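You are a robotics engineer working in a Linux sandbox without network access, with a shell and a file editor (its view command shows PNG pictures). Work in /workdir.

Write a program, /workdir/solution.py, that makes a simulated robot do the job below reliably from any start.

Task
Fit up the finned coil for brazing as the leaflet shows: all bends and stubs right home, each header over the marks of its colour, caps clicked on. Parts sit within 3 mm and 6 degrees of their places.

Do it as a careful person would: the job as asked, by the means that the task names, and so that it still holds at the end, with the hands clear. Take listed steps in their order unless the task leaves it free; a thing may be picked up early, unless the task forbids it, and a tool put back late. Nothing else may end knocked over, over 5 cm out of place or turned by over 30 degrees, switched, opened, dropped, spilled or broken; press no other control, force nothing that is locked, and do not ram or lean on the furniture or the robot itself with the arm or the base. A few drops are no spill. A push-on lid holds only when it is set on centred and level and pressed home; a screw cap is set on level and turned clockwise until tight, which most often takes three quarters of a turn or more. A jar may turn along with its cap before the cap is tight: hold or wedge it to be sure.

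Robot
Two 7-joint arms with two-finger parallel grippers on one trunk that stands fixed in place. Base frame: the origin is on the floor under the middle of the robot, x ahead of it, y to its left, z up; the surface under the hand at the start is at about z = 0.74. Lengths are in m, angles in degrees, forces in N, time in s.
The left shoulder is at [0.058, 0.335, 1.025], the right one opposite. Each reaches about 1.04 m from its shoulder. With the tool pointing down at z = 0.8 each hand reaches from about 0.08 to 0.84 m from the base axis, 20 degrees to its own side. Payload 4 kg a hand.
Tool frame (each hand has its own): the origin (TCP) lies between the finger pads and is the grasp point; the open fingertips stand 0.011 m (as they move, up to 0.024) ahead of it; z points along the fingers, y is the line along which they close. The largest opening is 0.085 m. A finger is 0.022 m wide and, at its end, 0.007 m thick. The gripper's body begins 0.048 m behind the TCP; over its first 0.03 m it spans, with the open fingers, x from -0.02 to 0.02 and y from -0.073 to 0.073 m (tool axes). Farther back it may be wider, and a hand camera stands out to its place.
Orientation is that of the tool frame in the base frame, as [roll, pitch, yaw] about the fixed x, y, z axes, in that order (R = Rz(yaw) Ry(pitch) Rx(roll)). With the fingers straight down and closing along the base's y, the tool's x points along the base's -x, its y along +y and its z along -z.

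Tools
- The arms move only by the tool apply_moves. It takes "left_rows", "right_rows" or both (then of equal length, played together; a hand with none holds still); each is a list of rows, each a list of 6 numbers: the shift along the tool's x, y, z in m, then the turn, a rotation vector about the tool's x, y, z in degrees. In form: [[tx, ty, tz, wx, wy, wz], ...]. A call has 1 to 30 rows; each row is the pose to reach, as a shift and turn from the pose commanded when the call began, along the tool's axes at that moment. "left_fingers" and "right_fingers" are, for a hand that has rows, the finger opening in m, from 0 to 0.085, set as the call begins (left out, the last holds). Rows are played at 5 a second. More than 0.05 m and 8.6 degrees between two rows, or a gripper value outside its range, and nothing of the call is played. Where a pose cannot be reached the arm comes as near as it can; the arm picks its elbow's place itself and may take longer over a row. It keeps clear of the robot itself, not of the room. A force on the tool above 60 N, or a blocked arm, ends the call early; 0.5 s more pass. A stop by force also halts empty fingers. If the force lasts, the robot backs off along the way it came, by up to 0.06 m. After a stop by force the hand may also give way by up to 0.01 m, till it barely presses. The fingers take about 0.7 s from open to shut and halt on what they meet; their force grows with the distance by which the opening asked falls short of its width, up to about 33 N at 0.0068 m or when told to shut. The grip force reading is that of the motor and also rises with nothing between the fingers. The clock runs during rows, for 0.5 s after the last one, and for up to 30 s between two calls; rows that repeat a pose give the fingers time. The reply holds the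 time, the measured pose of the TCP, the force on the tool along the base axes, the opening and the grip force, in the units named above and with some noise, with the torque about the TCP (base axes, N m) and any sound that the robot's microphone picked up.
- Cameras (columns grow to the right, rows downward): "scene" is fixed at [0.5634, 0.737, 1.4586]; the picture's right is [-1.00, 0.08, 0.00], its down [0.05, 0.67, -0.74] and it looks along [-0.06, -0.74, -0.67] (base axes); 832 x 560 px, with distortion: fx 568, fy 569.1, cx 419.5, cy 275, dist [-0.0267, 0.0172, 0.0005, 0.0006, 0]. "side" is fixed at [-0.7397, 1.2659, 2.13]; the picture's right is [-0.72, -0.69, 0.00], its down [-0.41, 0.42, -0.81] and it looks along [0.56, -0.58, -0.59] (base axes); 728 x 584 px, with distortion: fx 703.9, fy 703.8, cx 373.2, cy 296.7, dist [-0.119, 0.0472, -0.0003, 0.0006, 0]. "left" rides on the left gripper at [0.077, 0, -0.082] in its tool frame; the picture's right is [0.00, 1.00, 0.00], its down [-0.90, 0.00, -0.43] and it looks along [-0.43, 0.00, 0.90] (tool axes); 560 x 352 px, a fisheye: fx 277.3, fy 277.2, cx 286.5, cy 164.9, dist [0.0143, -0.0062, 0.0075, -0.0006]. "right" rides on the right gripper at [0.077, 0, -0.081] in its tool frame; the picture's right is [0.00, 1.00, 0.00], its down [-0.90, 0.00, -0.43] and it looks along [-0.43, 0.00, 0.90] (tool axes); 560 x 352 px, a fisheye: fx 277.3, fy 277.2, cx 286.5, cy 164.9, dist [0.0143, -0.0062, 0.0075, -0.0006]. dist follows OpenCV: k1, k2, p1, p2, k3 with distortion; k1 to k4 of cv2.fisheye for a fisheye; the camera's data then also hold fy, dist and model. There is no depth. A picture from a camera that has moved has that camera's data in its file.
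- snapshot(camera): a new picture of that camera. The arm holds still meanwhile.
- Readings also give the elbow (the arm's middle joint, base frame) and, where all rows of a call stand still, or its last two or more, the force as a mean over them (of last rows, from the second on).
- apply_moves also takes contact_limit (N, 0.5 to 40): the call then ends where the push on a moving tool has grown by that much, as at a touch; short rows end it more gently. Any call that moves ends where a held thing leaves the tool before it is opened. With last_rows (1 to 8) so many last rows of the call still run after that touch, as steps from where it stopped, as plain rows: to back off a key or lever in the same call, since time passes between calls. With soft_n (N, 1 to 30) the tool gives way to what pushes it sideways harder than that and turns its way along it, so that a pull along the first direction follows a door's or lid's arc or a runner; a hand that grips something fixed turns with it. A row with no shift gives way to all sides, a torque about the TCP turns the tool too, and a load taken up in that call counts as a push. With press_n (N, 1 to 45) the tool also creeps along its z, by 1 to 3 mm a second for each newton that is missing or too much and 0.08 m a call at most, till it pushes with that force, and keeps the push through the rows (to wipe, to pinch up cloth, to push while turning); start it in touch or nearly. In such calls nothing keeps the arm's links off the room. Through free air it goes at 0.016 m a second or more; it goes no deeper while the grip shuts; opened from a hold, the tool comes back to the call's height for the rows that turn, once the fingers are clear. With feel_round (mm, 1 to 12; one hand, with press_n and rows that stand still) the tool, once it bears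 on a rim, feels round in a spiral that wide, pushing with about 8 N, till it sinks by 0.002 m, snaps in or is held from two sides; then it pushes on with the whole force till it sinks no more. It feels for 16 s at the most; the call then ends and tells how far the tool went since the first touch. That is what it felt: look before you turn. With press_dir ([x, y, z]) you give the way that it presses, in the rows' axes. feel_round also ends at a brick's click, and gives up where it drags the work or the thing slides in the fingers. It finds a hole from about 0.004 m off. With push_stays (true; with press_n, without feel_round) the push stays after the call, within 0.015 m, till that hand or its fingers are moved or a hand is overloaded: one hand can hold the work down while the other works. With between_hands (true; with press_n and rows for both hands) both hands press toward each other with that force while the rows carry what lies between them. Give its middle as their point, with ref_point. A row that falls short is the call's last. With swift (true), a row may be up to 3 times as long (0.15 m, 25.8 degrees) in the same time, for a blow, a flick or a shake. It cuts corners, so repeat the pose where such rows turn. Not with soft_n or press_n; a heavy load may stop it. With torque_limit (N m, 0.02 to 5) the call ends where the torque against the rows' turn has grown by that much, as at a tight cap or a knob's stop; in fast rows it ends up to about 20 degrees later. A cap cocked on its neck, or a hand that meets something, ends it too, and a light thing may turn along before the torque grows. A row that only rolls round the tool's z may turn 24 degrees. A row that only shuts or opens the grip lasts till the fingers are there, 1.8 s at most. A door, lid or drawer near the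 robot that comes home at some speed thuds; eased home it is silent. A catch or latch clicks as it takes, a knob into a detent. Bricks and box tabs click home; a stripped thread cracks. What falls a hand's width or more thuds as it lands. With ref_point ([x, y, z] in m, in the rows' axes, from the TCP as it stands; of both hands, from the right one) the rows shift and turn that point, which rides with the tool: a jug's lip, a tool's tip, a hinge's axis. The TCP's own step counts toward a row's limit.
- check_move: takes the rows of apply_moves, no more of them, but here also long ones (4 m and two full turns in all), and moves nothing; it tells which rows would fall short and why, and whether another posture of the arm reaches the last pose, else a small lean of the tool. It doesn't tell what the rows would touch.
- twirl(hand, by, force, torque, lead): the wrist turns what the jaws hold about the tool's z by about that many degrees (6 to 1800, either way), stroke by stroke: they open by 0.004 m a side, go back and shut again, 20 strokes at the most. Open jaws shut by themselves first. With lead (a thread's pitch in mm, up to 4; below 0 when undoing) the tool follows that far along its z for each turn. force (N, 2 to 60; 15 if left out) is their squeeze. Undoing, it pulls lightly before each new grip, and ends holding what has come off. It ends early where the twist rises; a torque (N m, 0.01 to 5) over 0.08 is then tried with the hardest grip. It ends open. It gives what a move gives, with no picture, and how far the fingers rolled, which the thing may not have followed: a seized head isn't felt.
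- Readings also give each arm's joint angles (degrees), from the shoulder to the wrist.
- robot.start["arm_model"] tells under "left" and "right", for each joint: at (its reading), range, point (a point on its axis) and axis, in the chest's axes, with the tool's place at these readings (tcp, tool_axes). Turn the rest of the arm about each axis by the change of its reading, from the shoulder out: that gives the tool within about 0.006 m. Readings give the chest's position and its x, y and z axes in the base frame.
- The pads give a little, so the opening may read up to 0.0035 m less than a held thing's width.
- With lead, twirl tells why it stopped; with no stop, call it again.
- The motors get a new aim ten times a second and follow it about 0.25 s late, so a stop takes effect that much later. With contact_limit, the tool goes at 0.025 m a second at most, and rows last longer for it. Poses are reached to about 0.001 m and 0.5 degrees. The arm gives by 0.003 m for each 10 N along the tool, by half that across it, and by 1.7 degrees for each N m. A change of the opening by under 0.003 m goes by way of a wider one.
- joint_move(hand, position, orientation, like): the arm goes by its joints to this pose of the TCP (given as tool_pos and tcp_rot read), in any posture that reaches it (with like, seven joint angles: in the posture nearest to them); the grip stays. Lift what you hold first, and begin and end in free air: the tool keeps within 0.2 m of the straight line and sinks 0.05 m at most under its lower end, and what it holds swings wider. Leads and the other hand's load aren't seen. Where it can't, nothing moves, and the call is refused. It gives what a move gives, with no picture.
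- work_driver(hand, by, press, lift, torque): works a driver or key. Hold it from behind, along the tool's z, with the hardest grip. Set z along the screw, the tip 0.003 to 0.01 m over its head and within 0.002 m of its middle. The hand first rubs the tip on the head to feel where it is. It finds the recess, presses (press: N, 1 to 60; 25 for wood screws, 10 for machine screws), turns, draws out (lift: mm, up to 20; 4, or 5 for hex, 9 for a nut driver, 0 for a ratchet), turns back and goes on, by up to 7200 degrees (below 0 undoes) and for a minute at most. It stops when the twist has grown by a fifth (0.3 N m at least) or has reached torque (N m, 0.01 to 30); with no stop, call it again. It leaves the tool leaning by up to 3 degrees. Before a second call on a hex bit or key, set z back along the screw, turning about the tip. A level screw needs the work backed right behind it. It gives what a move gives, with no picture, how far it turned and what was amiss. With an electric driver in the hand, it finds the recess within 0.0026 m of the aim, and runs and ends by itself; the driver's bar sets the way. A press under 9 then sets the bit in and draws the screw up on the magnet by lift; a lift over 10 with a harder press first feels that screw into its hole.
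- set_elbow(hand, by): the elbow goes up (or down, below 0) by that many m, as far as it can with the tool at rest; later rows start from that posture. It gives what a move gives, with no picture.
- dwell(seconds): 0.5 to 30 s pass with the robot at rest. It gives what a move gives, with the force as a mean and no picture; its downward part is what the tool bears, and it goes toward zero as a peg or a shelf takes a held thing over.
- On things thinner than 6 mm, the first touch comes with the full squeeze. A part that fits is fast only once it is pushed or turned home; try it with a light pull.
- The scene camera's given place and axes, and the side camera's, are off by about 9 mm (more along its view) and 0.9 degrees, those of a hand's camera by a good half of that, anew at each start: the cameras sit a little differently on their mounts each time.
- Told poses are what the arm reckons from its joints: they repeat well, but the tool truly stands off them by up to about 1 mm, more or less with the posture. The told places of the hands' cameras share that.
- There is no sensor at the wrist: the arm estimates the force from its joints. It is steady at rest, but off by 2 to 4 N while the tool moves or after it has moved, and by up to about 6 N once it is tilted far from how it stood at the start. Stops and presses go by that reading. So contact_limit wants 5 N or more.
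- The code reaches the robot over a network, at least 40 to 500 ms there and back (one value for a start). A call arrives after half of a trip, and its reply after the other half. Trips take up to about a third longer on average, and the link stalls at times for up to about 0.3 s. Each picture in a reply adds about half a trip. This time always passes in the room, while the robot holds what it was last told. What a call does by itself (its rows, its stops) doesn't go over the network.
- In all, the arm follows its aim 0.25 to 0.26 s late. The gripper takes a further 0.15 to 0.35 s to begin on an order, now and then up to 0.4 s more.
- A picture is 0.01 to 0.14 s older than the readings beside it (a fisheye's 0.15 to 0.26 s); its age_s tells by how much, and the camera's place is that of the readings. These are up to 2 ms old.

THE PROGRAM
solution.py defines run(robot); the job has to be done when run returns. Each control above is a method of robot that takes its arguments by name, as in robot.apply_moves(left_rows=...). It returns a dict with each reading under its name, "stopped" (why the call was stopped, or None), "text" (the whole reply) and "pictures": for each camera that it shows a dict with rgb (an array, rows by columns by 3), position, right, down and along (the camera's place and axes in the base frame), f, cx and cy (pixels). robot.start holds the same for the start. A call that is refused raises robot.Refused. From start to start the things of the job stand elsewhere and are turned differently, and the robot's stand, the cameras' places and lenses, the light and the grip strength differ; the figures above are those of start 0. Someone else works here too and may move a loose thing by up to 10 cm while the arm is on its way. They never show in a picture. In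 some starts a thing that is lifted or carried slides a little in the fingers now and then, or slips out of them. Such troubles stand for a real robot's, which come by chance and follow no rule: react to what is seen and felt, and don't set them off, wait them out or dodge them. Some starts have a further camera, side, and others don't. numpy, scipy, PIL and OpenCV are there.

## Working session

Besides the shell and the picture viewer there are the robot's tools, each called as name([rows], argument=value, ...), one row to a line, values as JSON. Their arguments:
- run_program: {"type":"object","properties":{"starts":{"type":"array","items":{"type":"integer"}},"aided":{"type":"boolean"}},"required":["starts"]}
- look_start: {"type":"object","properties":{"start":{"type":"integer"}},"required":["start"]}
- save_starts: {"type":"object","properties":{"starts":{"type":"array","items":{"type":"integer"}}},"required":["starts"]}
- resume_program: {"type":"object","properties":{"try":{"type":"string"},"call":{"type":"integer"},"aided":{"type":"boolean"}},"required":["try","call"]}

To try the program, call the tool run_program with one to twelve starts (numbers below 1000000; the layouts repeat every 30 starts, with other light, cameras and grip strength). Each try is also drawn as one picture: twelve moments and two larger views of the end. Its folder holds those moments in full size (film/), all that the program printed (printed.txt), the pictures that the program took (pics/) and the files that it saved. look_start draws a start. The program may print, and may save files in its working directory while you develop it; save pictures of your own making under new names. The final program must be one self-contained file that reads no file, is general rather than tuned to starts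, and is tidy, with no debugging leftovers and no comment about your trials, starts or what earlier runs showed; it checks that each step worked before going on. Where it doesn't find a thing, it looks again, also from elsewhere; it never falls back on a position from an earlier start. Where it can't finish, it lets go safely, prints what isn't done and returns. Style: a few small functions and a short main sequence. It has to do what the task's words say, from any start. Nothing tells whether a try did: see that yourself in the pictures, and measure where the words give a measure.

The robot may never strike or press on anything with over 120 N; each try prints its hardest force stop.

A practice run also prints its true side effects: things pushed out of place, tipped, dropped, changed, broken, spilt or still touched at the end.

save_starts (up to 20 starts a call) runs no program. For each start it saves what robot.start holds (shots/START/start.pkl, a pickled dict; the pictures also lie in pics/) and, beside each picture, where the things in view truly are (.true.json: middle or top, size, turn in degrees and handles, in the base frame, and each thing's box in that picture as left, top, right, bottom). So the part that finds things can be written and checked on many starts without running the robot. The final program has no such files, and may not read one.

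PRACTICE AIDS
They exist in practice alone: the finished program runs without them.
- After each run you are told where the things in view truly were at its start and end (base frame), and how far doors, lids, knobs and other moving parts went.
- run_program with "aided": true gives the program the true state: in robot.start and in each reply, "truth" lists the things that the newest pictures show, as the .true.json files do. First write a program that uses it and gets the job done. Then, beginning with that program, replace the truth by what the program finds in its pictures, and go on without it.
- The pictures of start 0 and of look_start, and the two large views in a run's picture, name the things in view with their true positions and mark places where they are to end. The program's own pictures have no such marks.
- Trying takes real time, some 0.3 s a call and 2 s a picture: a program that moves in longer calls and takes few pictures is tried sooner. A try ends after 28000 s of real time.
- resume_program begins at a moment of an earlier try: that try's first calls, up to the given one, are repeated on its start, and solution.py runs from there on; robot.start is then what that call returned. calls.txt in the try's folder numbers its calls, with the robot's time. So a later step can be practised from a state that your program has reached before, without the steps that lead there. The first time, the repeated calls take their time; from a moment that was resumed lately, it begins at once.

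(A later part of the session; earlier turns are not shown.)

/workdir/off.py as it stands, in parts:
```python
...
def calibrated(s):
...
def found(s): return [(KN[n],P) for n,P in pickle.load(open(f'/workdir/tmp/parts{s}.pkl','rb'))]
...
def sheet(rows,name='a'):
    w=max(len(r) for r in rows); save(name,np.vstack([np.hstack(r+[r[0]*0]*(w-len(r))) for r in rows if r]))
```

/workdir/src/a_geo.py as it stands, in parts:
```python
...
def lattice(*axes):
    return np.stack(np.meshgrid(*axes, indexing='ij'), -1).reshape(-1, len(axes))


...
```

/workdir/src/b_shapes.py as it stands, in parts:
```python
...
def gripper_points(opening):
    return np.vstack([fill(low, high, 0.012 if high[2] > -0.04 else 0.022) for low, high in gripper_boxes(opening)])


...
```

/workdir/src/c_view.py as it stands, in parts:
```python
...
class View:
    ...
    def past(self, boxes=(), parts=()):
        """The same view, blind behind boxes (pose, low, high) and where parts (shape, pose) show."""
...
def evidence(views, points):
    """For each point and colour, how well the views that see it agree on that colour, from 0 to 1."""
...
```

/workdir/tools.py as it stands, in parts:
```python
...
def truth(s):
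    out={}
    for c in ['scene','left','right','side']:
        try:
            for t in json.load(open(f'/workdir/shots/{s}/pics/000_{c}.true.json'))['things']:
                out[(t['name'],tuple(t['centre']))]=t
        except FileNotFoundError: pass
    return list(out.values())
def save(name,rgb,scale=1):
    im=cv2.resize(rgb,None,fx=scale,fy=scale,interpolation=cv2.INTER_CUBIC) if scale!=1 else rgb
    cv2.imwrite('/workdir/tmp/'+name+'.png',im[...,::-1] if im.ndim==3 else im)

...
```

```bash
cd /workdir && cat src/e_arm.py off.py tools.py c5.py s1.py s2.py
```

```text
# ---------------------------------------------------------------- moving

class Trouble(Exception):
    """Something isn't as expected; spot is where to look."""

    def __init__(self, message, spot=None):
        super().__init__(message)
        self.spot = spot


class Terrain:
    """How high things stand over each cell of the bench, widened by a small and by a generous margin."""
    LOW, CELL, SHAPE = np.array([0.0, -0.9]), 0.002, (600, 900)

    def __init__(self, ground, solids=()):
        heights = ground.copy()
        for points in solids:
            np.maximum.at(heights, self.cells(points), points[:, 2])
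        self.tight, self.loose = (cv2.dilate(heights, cv2.getStructuringElement(cv2.MORPH_ELLIPSE, (n, n))) for n in (5, 13))

    @classmethod
    def cells(cls, points):
        cells = np.clip(((points[..., :2] - cls.LOW) / cls.CELL).round().astype(int), 0, np.subtract(cls.SHAPE, 1))
        return cells[..., 0], cells[..., 1]

    def clearances(self, poses, points):
        """How far points that ride on each pose stay over things, with the small and with the generous margin."""
        points = carry(poses, points)
        return [(points[..., 2] - heights[self.cells(points)]).min(-1) for heights in (self.tight, self.loose)]


def raised(pose, height):
    return frame(height * UP) @ pose


def to_state(pose):
    """A tool pose as its place, its lean from straight down (a rotation vector) and its heading."""
    _, _, z, w = Rotation.from_matrix((pose @ DOWN)[:3, :3]).as_quat()
    heading = np.degrees(2 * np.arctan2(z, w))
    return np.r_[untwist(pose @ DOWN @ turn('z', -heading)), heading]


def from_state(state):
    return twist(state) @ turn('z', state[6]) @ DOWN


class Arm:
    UPPER, FORE, HAND = 0.4208, 0.3143, 0.31

    def __init__(self, robot, name, side):
        self.robot, self.name, self.side = robot, name, side
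        self.shoulder = np.array([0.058, 0.335 * side, 1.025])
        self.rest = from_state([0.27, 0.37 * side, 1.1, 0, 0, 0, 120 * side])
        self.mount, self.gain = np.zeros(6), np.ones(3)
        self.read(robot.start)

    def read(self, reply):
        self.reply, self.opening = reply, reply[f'{self.name}_grip_width']
        self.pose = frame(reply[f'{self.name}_tool_pos']) @ turn('xyz', reply[f'{self.name}_tcp_rot'])

    def play(self, poses, fingers=None, **options):
        """Goes through the poses, a row each. Returns whether it was stopped on the way."""
        if fingers is not None:
            options[f'{self.name}_fingers'] = float(fingers)
        for first in range(0, len(poses), 20):
            rows = [(untwist(np.linalg.inv(self.pose) @ pose) * np.repeat((1, 180 / np.pi), 3)).tolist() for pose in poses[first:first + 20]]
            self.read(self.robot.apply_moves(**{f'{self.name}_rows': rows}, **options))
            if self.reply['stopped']:
                return True
        return False

    def line(self, start, end, step=0.035):
        way = np.r_[end[:3, 3] - start[:3, 3], untwist(end @ np.linalg.inv(start))[3:]]
        count = int(max(np.linalg.norm(way[:3]) / step, np.linalg.norm(way[3:]) / np.radians(7.5))) + 1
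        return [nudged(start, way * (i + 1) / count) for i in range(count)]

    def move(self, pose, step=0.035, **options):
        return self.play(self.line(self.pose, pose, step), **options)

    def settle(self, pose):
        """Goes to a pose close by as exactly as it can."""
        for _ in range(4):
            if self.move(pose) or (abs(untwist(np.linalg.inv(pose) @ self.pose)) < np.repeat((0.0005, 0.007), 3)).all():
                return

    def grip(self, opening):
        self.play([self.pose], opening)

    def press(self, force, **options):
        self.play([self.pose] * 4, press_n=force, press_dir=(-self.pose[2, :3]).tolist(), **options)

    def look(self):
        return View(self.robot.snapshot(camera=self.name)['pictures'][self.name], self.pose, self.opening, self.mount, self.gain)

    def posture(self, poses):
        """With the elbow up: the stretch from shoulder to wrist, and the wrist's bend, sway and roll."""
        across, closing, along = np.moveaxis(poses[..., :3, :3], -1, 0)
        span = poses[..., :3, 3] - self.HAND * along - self.shoulder
        stretch = np.linalg.norm(span, axis=-1, keepdims=True)
        hinge, ahead = unit(np.cross(UP, span)), (self.UPPER ** 2 - self.FORE ** 2 + stretch ** 2) / (2 * stretch)
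        elbow = ahead * unit(span) + np.sqrt(np.maximum(self.UPPER ** 2 - ahead ** 2, 0)) * np.cross(unit(span), hinge)
        forearm = unit(span - elbow)
        axis = unit(np.cross(forearm, along))
        bend, sway = (np.degrees(np.arccos(np.clip((a * b).sum(-1), -1, 1))) for a, b in ((forearm, along), (axis, hinge)))
        return stretch[..., 0], bend, sway, self.side * np.degrees(np.arctan2(-(axis * across).sum(-1), (axis * closing).sum(-1))) % 360

    def strain(self, poses, turns=155):
        """What it costs the arm to take each pose; infinite where it can't."""
        stretch, bend, sway, roll = self.posture(poses)
        able = (0.27 < stretch) & (stretch < 0.725) & (15 < bend) & (bend < 112) & (sway < 80) & (abs(roll - 180) < turns)
        return np.where(able, 1.5 * ramp(stretch, 0.67, 0.725) + 2 * ramp(abs(roll - 180), 110, 155) + ramp(sway, 30, 80), np.inf)

    def route(self, goal, terrain, points):
        """Poses that lead over everything to the goal, or to as near above it as is safe; None if there are none."""
        start, end = to_state(self.pose), to_state(goal)
        home = np.r_[self.shoulder + (0.36, -0.1 * self.side, 0), 0, 0, 0]
        swing = (end[6] - start[6] + 180) % 360 - 180
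        for pull, end[6] in itertools.product((0, 0.2, 0.45, 0.8), start[6] + np.array([swing, swing - np.copysign(360, swing)])):
            along = np.linspace(0, 1, int((abs(end - start) / (0.03, 0.03, 0.03, 0.1, 0.1, 0.1, 7)).max() + 10 * pull) + 2)[:, None]
            states = start + (end - start) * along
            states[:, :6] += (home - states[:, :6]) * pull * np.sin(np.pi * along)
            need = states[:, 2] + 0.03 - terrain.clearances(np.array([from_state(s) for s in states]), points)[1]
            need = ndimage.maximum_filter1d(need, 3)
            states[:, 2] = np.maximum(states[:, 2], np.minimum(np.maximum.accumulate(need), np.maximum.accumulate(need[::-1])[::-1]))
            poses = np.array([from_state(s) for s in states])
            if np.isfinite(self.strain(poses[2:], 181)).all() and abs(np.diff(self.posture(poses)[3])).max() < 90:
                return [self.pose, poses[0], *poses, poses[-1], goal, goal]
        return None

    def travel(self, goal, terrain, opening=None, load=np.zeros((0, 3))):
        """Lifts, goes over everything and comes down to the goal; load is the skin of what it holds."""
        self.tuck()
        corners = self.route(goal, terrain, np.r_[gripper_points(round(max(self.opening, opening or 0), 3)), load])
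        if corners is None:
            raise Trouble(f'the {self.name} arm has no clear way')
        poses = [pose for pair in zip(corners, corners[1:]) for pose in self.line(*pair, 0.045)]
        if self.play(poses, opening) or np.linalg.norm(self.pose[:3, 3] - goal[:3, 3]) > 0.015:
            raise Trouble(f'the {self.name} arm was held up', self.pose[:2, 3])

    def tuck(self):
        """Brings in an elbow that has swung outwards."""
        outwards = self.side * unit(np.cross(UP, self.pose[:3, 3] - self.HAND * self.pose[:3, 2] - self.shoulder))
        if (self.reply[f'{self.name}_elbow'] - self.shoulder) @ outwards > 0.08:
            self.read(self.robot.set_elbow(hand=self.name, by=0.1))
import pickle,glob,sys,time,os
import numpy as np
from tools import truth,save
exec(''.join(open(f).read() for f in sorted(glob.glob('/workdir/src/[a-y]_*.py'))))
np.set_printoptions(precision=3,suppress=True,linewidth=220)
def survey(s):
    L=pickle.load(open(f'/workdir/sv/{s}.pkl','rb')); M={h:(np.zeros(6),np.ones(3)) for h in ('right','left')}
    return [View(p,T,w,*M[h]) for h,T,w,p in L],M
STARTS=sorted(int(os.path.basename(f)[:-4]) for f in glob.glob('/workdir/sv/*.pkl'))
def yaw(T): return np.degrees(np.arctan2(T[1,0],T[0,0]))
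def calibrated(s):
    V,M=survey(s); f=f'/workdir/tmp/cal{s}.pkl'
    if not os.path.exists(f):
        T=calibrate(V,find_coil(V)); Lf=find_leaflet([v.past([(T,*COIL_BOX)]) for v in V]); pickle.dump((T,Lf,M),open(f,'wb'))
        return V,T,Lf
    T,Lf,M0=pickle.load(open(f,'rb'))
    for h in M: M[h][0][:]=M0[h][0]; M[h][1][:]=M0[h][1]
    for v in V: v.develop()
    return V,T,Lf
def tilt(T): return np.degrees(np.arccos(np.clip(T[2,2],-1,1)))
def drawbox(im,v,T,lo,hi,col=(0,255,0),k=1):
    c=lattice(*zip(lo,hi))
    for a,b in itertools.combinations(c,2):
        if (a!=b).sum()==1:
            P=carry(T,np.linspace(a,b,20)); uv=v.pixels(P)
            cv2.polylines(im,[(uv*k).round().astype(np.int32)],False,col,1)
def drawshape(im,v,kind,T,col=(0,255,0),k=1,o=(0,0),screens=()):
    P=outline(v,kind,T,2)[0]
    if len(P):
        for q in (v.pixels(P)-o+.5)*k-.5: cv2.circle(im,tuple(q.round().astype(int)),0,col,-1)
def true_parts(s):
    out=[]
    for t in truth(s)[1:]:
        k=[k for k in KINDS if t['name'].startswith(k.name)]
        if k and t['tilt']==0:
            k=k[0]; out.append((k,frame(t['centre'])@turn('z',t['yaw'])@frame((0,0,-(0.031 if k is STUB else 0.027)))))
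    return out
KN={k.name:k for k in KINDS}
def found(s): return [(KN[n],P) for n,P in pickle.load(open(f'/workdir/tmp/parts{s}.pkl','rb'))]
def crop(v,kind,P,size=200,what='rgb',draw=True,span=None):
    uv=v.pixels(carry(P,kind.skin)); c=(uv.max(0)+uv.min(0))/2; k=min(8,0.85*size/np.ptp(uv,axis=0).max()) if span is None else span
    o=c-size/2/k
    src=np.clip(v.lens['rgb']*1.3,0,255).astype(np.uint8) if what=='rgb' else (np.clip(np.dstack([v.colours[...,0]+v.colours[...,1],v.colours[...,0]*.8,v.colours[...,2]]),0,1)*255).astype(np.uint8)
    im=cv2.warpAffine(src,np.array([[k,0,k*(.5-o[0])-.5],[0,k,k*(.5-o[1])-.5]]),(size,size),flags=cv2.INTER_CUBIC)
    if draw:
        X,n,off,w=outline(v,kind,P,3)
        for q,ww,of in zip((v.pixels(X)-o+.5)*k-.5,w,off): cv2.circle(im,tuple(q.round().astype(int)),0,(0,255,0) if ww>.5 and abs(of)<1.2 else (255,0,255),-1)
    return im
def bestviews(V,kind,P,n):
    c=carry(P,kind.heart)[0]
    V=[v for v in V if v.sees(carry(P,kind.skin[::20]))[0].mean()>.8]
    return sorted(V,key=lambda v:np.linalg.norm(v.camera[:3,3]-c))[:n]
def sheet(rows,name='a'):
    w=max(len(r) for r in rows); save(name,np.vstack([np.hstack(r+[r[0]*0]*(w-len(r))) for r in rows if r]))
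import pickle, json, numpy as np, cv2
def load(s): return pickle.load(open(f'/workdir/shots/{s}/start.pkl','rb'))
def truth(s):
    out={}
    for c in ['scene','left','right','side']:
        try:
            for t in json.load(open(f'/workdir/shots/{s}/pics/000_{c}.true.json'))['things']:
                out[(t['name'],tuple(t['centre']))]=t
        except FileNotFoundError: pass
    return list(out.values())
def save(name,rgb,scale=1):
    im=cv2.resize(rgb,None,fx=scale,fy=scale,interpolation=cv2.INTER_CUBIC) if scale!=1 else rgb
    cv2.imwrite('/workdir/tmp/'+name+'.png',im[...,::-1] if im.ndim==3 else im)

def rays(p,uv):
    uv=np.asarray(uv,float).reshape(-1,1,2)
    K=np.array([[p['f'],0,p['cx']],[0,p['fy'],p['cy']],[0,0,1]])
    D=np.asarray(p['dist'],float)
    n=(cv2.fisheye.undistortPoints(uv,K,D) if p['model']=='fisheye' else cv2.undistortPoints(uv,K,D)).reshape(-1,2)
    R=np.array([p['right'],p['down'],p['along']])
    d=np.c_[n,np.ones(len(n))]@R
    return d/np.linalg.norm(d,axis=1,keepdims=True)
def onz(p,uv,z):
    d=rays(p,uv); o=np.asarray(p['position'])
    return o+d*((z-o[2])/d[:,2])[:,None]
def proj(p,X):
    X=np.asarray(X,float); sh=X.shape[:-1]
    R=np.array([p['right'],p['down'],p['along']])
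    c=(X.reshape(-1,3)-p['position'])@R.T
    k=p['dist']
    if p['model']=='fisheye':
        r=np.hypot(c[:,0],c[:,1])+1e-12; t=np.arctan2(r,c[:,2]); t2=t*t
        s=t*(1+t2*(k[0]+t2*(k[1]+t2*(k[2]+t2*k[3]))))/r
        x,y=c[:,0]*s,c[:,1]*s
    else:
        a,b=c[:,0]/c[:,2],c[:,1]/c[:,2]; r2=a*a+b*b; s=1+r2*(k[0]+r2*(k[1]+r2*k[4]))
        x=a*s+2*k[2]*a*b+k[3]*(r2+2*a*a); y=b*s+k[2]*(r2+2*b*b)+2*k[3]*a*b
    return np.stack([p['f']*x+p['cx'],p['fy']*y+p['cy']],-1).reshape(sh+(2,))
def loadpic(path):
    p=json.load(open(path.replace('.png','.json')))
    p={k:(np.array(v) if isinstance(v,list) else v) for k,v in p.items()}
    p['rgb']=cv2.imread(path)[...,::-1].copy()
    return p
def tri(ps,uvs):
    A=np.zeros((3,3)); b=np.zeros(3)
    for p,uv in zip(ps,uvs):
        d=rays(p,[uv])[0]; M=np.eye(3)-np.outer(d,d); A+=M; b+=M@p['position']
    return np.linalg.solve(A,b)
from off import *
from multiprocessing import Pool
def one(s):
    V,T,Lf=calibrated(s); sc=[(T,*COIL_BOX),(Lf,*LEAFLET_BOX)]
    t0=time.time(); D=[]
    list(find_parts([v.past(sc) for v in V],{k:k.count for k in KINDS},DEBUG=D)); tr=truth(s)
    o=f'{s} {time.time()-t0:.0f}s'; err=[]; sh=[]
    for k,P,a,b,c,n in D:
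        if k is None: o+=f' [{a:.2f} {b:.2f} {c:.2f}]\n   '; continue
        mid=carry(P,(k.skin.min(0)+k.skin.max(0))/2)[0]
        cand=[t for t in tr if t['name'].startswith(k.name)]
        e=min([mid-t['centre'] for t in cand],key=np.linalg.norm) if cand else None
        if e is not None and np.linalg.norm(e)>.02 and k is STUB: e=None
        if k is SHORT and tilt(P)<4 and np.linalg.norm(e)<.003: sh.append((a,b,c,tilt(P))); continue
        if sh and k is not SHORT: pass
        o+=f' {k.name[:1]+k.name.split()[-1][:2]}({a:.2f} {b:.2f} {c:.2f} n{n} t{tilt(P):.0f} '+(f'e{np.linalg.norm(e)*1e3:.1f})' if e is not None else f'z{P[2,3]:.3f})')
    pickle.dump([(k.name,P) for k,P,*_ in D if k],open(f'tmp/parts{s}.pkl','wb'))
    return o.replace('\n   ','')+f' short ok {len(sh)} min {np.min(sh,0)[:3].round(2)} tilt {np.max(sh,0)[3]:.1f}'
if __name__=='__main__':
    for o in Pool(2).imap(one,list(map(int,sys.argv[1:])) or STARTS): print(o)
import numpy as np, pickle
from scipy.spatial.transform import Rotation
DOWN=np.diag([-1.,1,-1]); UP=np.array([0,0,1.])
def unit(v): return v/(np.linalg.norm(v,axis=-1,keepdims=True)+1e-12)
def frame(position=(0,0,0),axes=np.eye(3)):
    T=np.eye(4); T[:3,:3]=axes; T[:3,3]=position; return T
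def turn(axis,deg): return Rotation.from_euler(axis,deg,degrees=True).as_matrix()
class Arm:
    def __init__(s,robot,name):
        s.robot=robot; s.name=name; s.side=1 if name=='left' else -1
        s.shoulder=np.array([0.058,0.335*s.side,1.025]); s.read(robot.start)
    def read(s,r):
        s.reply=r; s.pose=frame(r[s.name+'_tool_pos'],turn('xyz',r[s.name+'_tcp_rot']))
    def rho(s,T,psi=25):
        W=T[:3,3]-0.31*T[:3,2]; v=W-s.shoulder; d=np.linalg.norm(v); u=v/d
        a=(.4208**2-.3143**2+d*d)/(2*d); h=np.sqrt(max(.4208**2-a*a,0))
        left=unit(np.cross(UP,u)); up=np.cross(u,left); p=np.radians(psi)
        E=s.shoulder+a*u+h*(np.cos(p)*up+np.sin(p)*s.side*left)
        ax=np.cross(W-E,T[:3,2])
        return (s.side*np.degrees(np.arctan2(-ax@T[:3,0],ax@T[:3,1])))%360
    def psi(s):
        T=s.pose; W=T[:3,3]-0.31*T[:3,2]; u=unit(W-s.shoulder); left=unit(np.cross(UP,u)); up=np.cross(u,left)
        e=np.array(s.reply[s.name+'_elbow'])-s.shoulder
        return np.degrees(np.arctan2(s.side*e@left,e@up))
    def play(s,poses,**kw):
        for i in range(0,len(poses),20):
            inv=np.linalg.inv(s.pose)
            rows=[[*map(float,D[:3,3]),*map(float,Rotation.from_matrix(D[:3,:3]).as_rotvec(degrees=True))] for D in (inv@P for P in poses[i:i+20])]
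            s.read(s.robot.apply_moves(**{s.name+'_rows':rows},**kw))
    def go(s,p,yaw):
        y0=np.degrees(np.arctan2(-s.pose[0,1],s.pose[1,1])); c=140*s.side
        y0=(y0-c+180)%360-180+c; p0=s.pose[:3,3]
        n=int(max(np.linalg.norm(p-p0)/.04,abs(yaw-y0)/7.5))+1
        s.play([frame(p0+(p-p0)*t,turn('z',y0+(yaw-y0)*t)@DOWN) for t in [*np.linspace(0,1,n+1)[1:],1]])
    def show(s,tag):
        r=s.reply; n=s.name
        print(tag,n[0],np.round(r[n+'_tool_pos'],3),'el',np.round(r[n+'_elbow'],2),'psi',round(s.psi()),'j7',r[n+'_joint angles'][6],round(180-s.rho(s.pose,s.psi())),r['stopped'] or '')
SURVEY=[(0.30,-0.06,-45),(0.50,-0.06,-10),(0.55,0.02,-90),(0.32,-0.30,-90),(0.62,-0.30,-80),(0.65,-0.26,-165),(0.56,-0.02,-190),(0.48,-0.22,-270),(0.42,-0.30,-180)]
def run(robot):
    A=Arm(robot,'right'); B=Arm(robot,'left'); log=[]; el=[]
    def yaw(a): return (np.degrees(np.arctan2(-a.pose[0,1],a.pose[1,1]))-140*a.side+180)%360-180+140*a.side
    for a in (A,B): a.go(np.r_[a.pose[:2,3],max(1.06,a.pose[2,3])],yaw(a))
    B.go(np.array([.36,.33,1.1]),90)
    for a in (A,B):
        for x,y,w in SURVEY:
            a.go(np.array([x,-y*a.side,1.05]),-w*a.side)
            if a.psi()>15: a.read(robot.set_elbow(hand=a.name,by=0.3))
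            el.append((a.reply[a.name+'_elbow'][1],round(a.psi())))
            p=robot.snapshot(camera=a.name)['pictures'][a.name]
            log.append((a.name,a.pose,a.reply[a.name+'_grip_width'],p))
        a.go(np.array([.36,.33*a.side,1.1]),150*a.side)
    pickle.dump(log,open('log.pkl','wb')); pickle.dump(el,open('el.pkl','wb'))
    print(min(el))
```

View /workdir/start0/pics/000_scene.png

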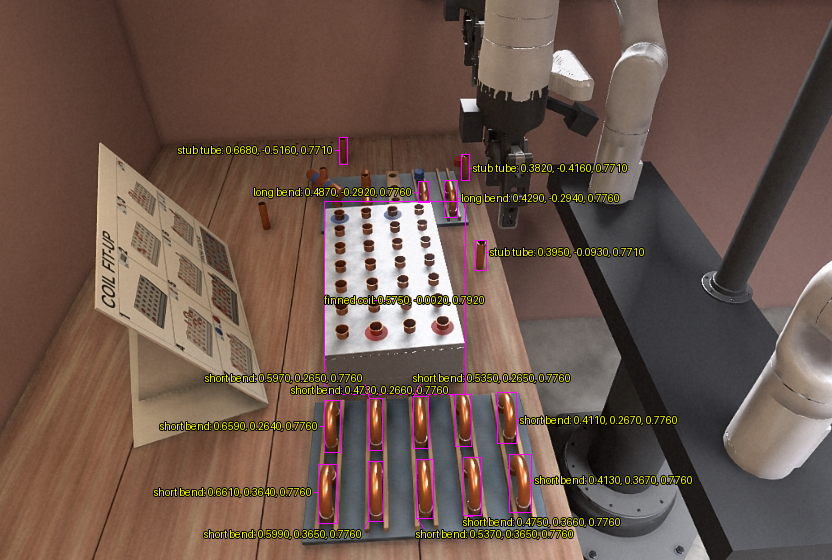

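```bash
cd /workdir && ls runs runs/011_start29 2>/dev/null | head -50; python3 -c "
from off import *
for k in KINDS: print(k.name,len(k.grasps),len(k.twins),len(k.skin))
print(len(gripper_points(0.036)))
for t in truth(0): print(t)
"; cat runs/008_start0/calls.txt | head -40
```

```text
runs:
003_start0
004_start0
005_start0
006_start0
007_start0
008_start0
009_start18
010_start0
010_start29
011_start1
011_start10
011_start11
011_start12
011_start2
011_start3
011_start4
011_start5
011_start6
011_start7
011_start8
011_start9
red header 19 2 1944
blue header 19 2 1944
long bend 18 2 1848
short bend 18 2 1632
stub 20 48 552
red cap 32 24 240
blue cap 32 24 240
998
{'name': 'finned coil', 'centre': [0.575, -0.002, 0.792], 'size': [0.372, 0.206, 0.104], 'yaw': -87.0, 'tilt': 0, 'foot_top_z': [0.74, 0.844], 'box': [283, 256, 410, 355]}
{'name': 'short bend', 'centre': [0.413, 0.367, 0.776], 'size': [0.066, 0.016, 0.054], 'yaw': -91.0, 'tilt': 0, 'foot_top_z': [0.749, 0.803], 'box': [285, 377, 305, 398]}
{'name': 'short bend', 'centre': [0.411, 0.267, 0.776], 'size': [0.066, 0.016, 0.054], 'yaw': -91.0, 'tilt': 0, 'foot_top_z': [0.749, 0.803], 'box': [312, 360, 332, 381]}
{'name': 'short bend', 'centre': [0.475, 0.366, 0.776], 'size': [0.066, 0.016, 0.054], 'yaw': -91.0, 'tilt': 0, 'foot_top_z': [0.749, 0.803], 'box': [271, 367, 291, 387]}
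{'name': 'short bend', 'centre': [0.473, 0.266, 0.776], 'size': [0.066, 0.016, 0.054], 'yaw': -91.0, 'tilt': 0, 'foot_top_z': [0.749, 0.803], 'box': [298, 350, 317, 371]}
{'name': 'short bend', 'centre': [0.537, 0.365, 0.776], 'size': [0.066, 0.016, 0.054], 'yaw': -91.0, 'tilt': 0, 'foot_top_z': [0.749, 0.803], 'box': [258, 356, 278, 377]}
{'name': 'short bend', 'centre': [0.535, 0.265, 0.776], 'size': [0.066, 0.016, 0.054], 'yaw': -91.0, 'tilt': 0, 'foot_top_z': [0.749, 0.803], 'box': [284, 341, 303, 361]}
{'name': 'short bend', 'centre': [0.599, 0.365, 0.776], 'size': [0.066, 0.016, 0.054], 'yaw': -91.0, 'tilt': 0, 'foot_top_z': [0.749, 0.803], 'box': [244, 347, 264, 367]}
{'name': 'short bend', 'centre': [0.597, 0.265, 0.776], 'size': [0.066, 0.016, 0.054], 'yaw': -91.0, 'tilt': 0, 'foot_top_z': [0.749, 0.803], 'box': [271, 331, 289, 351]}
{'name': 'short bend', 'centre': [0.661, 0.364, 0.776], 'size': [0.066, 0.016, 0.054], 'yaw': -91.0, 'tilt': 0, 'foot_top_z': [0.749, 0.803], 'box': [232, 337, 251, 357]}
{'name': 'short bend', 'centre': [0.659, 0.264, 0.776], 'size': [0.066, 0.016, 0.054], 'yaw': -91.0, 'tilt': 0, 'foot_top_z': [0.749, 0.803], 'box': [258, 323, 277, 342]}
{'name': 'long bend', 'centre': [0.429, -0.294, 0.776], 'size': [0.087, 0.016, 0.054], 'yaw': -88.0, 'tilt': 0, 'foot_top_z': [0.749, 0.803], 'box': [432, 276, 450, 298]}
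{'name': 'long bend', 'centre': [0.487, -0.292, 0.776], 'size': [0.087, 0.016, 0.054], 'yaw': -88.0, 'tilt': 0, 'foot_top_z': [0.749, 0.803], 'box': [418, 270, 437, 291]}
{'name': 'stub tube', 'centre': [0.668, -0.516, 0.771], 'size': [0.016, 0.016, 0.062], 'yaw': 80.0, 'tilt': 0, 'foot_top_z': [0.74, 0.802], 'box': [427, 228, 432, 244]}
{'name': 'stub tube', 'centre': [0.395, -0.093, 0.771], 'size': [0.016, 0.016, 0.062], 'yaw': 73.0, 'tilt': 0, 'foot_top_z': [0.74, 0.802], 'box': [407, 308, 412, 327]}
{'name': 'stub tube', 'centre': [0.382, -0.416, 0.771], 'size': [0.016, 0.016, 0.062], 'yaw': 134.0, 'tilt': 0, 'foot_top_z': [0.74, 0.802], 'box': [472, 268, 478, 285]}
1 3.0 s apply_moves
2 5.9 s apply_moves
3 7.4 s apply_moves
4 7.5 s snapshot
5 8.5 s apply_moves
6 9.2 s apply_moves
7 10.4 s apply_moves
8 11.9 s apply_moves
9 13.9 s apply_moves
10 15.0 s apply_moves
11 15.8 s apply_moves
12 18.3 s apply_moves
13 19.1 s apply_moves
14 19.8 s apply_moves
15 20.6 s apply_moves
16 23.1 s apply_moves
17 24.0 s apply_moves
18 24.8 s apply_moves
19 25.5 s apply_moves
20 25.6 s snapshot
21 28.2 s apply_moves
22 29.3 s apply_moves
23 30.9 s apply_moves
24 32.0 s apply_moves
25 34.6 s apply_moves
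26 36.8 s apply_moves
27 36.9 s snapshot
28 37.9 s apply_moves
29 39.4 s apply_moves
30 40.8 s apply_moves
31 42.3 s apply_moves
32 45.2 s apply_moves
33 46.9 s apply_moves
34 47.7 s apply_moves
35 47.7 s snapshot
36 50.7 s apply_moves
37 51.9 s apply_moves
38 53.5 s apply_moves
39 54.8 s apply_moves
40 54.8 s snapshot
```

```bash
cd /workdir && python3 -c "
from off import *
V,T,Lf=calibrated(0)
ims=[np.clip(v.lens['rgb']*1.2,0,255).astype(np.uint8) for v in V[:9]]
save('a',np.vstack([np.hstack(ims[i:i+3]) for i in (0,3,6)]))
"; ls runs/011_start1 runs/011_start1/pics | head -20
```

```text
runs/011_start1:
calls.txt
el.pkl
film
film.png
log.pkl
pics
printed.txt
solution.py

runs/011_start1/pics:
000_left.json
000_left.png
000_right.json
000_right.png
000_scene.json
000_scene.png
000_side.json
000_side.png
007_right.json
```

View /workdir/tmp/a.png

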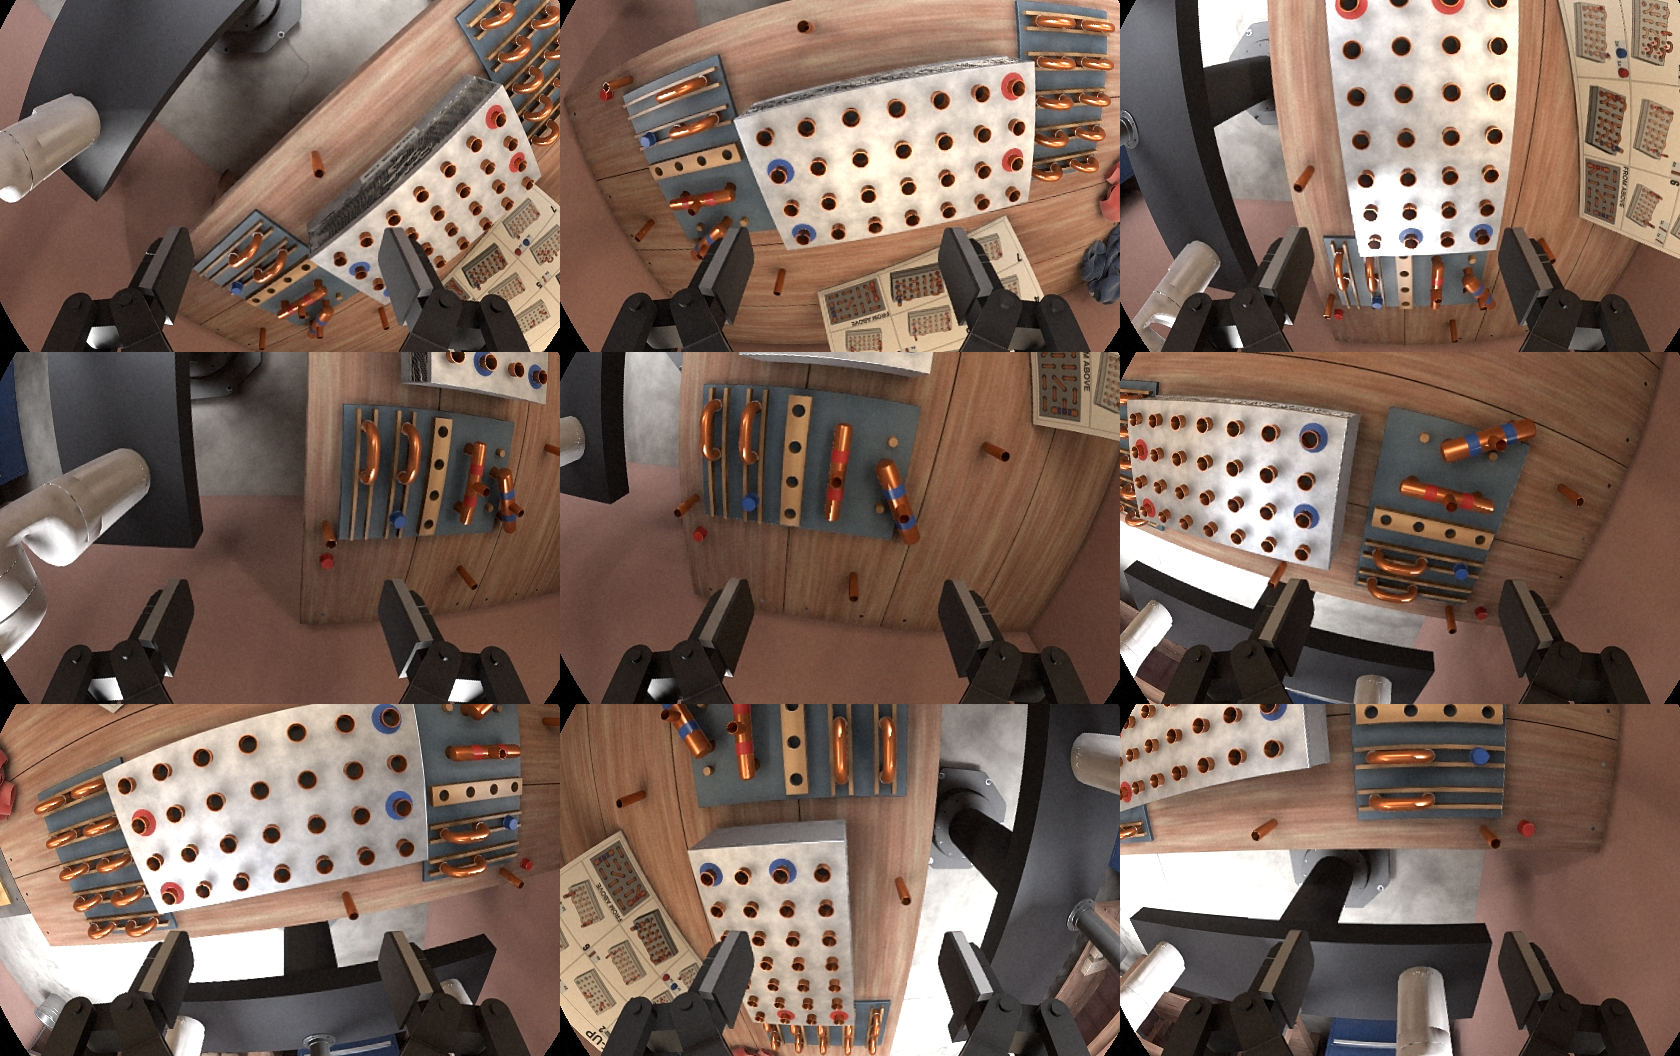

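```bash
cd /workdir && cat > c10.py <<'EOF'
from off import *
rows=[]
for s in map(int,sys.argv[1:]):
    V,T,Lf=calibrated(s); F=found(s)
    V=[v.past([(T,*COIL_BOX),(Lf,*LEAFLET_BOX)],F) for v in V]
    xs=np.arange(.14,.94,.002); ys=np.arange(-.72,.64,.002); sp=lattice(xs,ys)
    t0=time.time()
    E=[evidence(V,np.c_[sp,np.full(len(sp),z)])[:,SLATE].reshape(len(xs),len(ys)) for z in (.749,.761)]
    print(time.time()-t0)
    rows.append([cv2.cvtColor((e*255).astype(np.uint8),cv2.COLOR_GRAY2RGB) for e in E])
sheet(rows)
EOF
python3 c10.py 0 1 9
```

```text
1.2127180099487305
1.16278076171875
1.075918436050415
```

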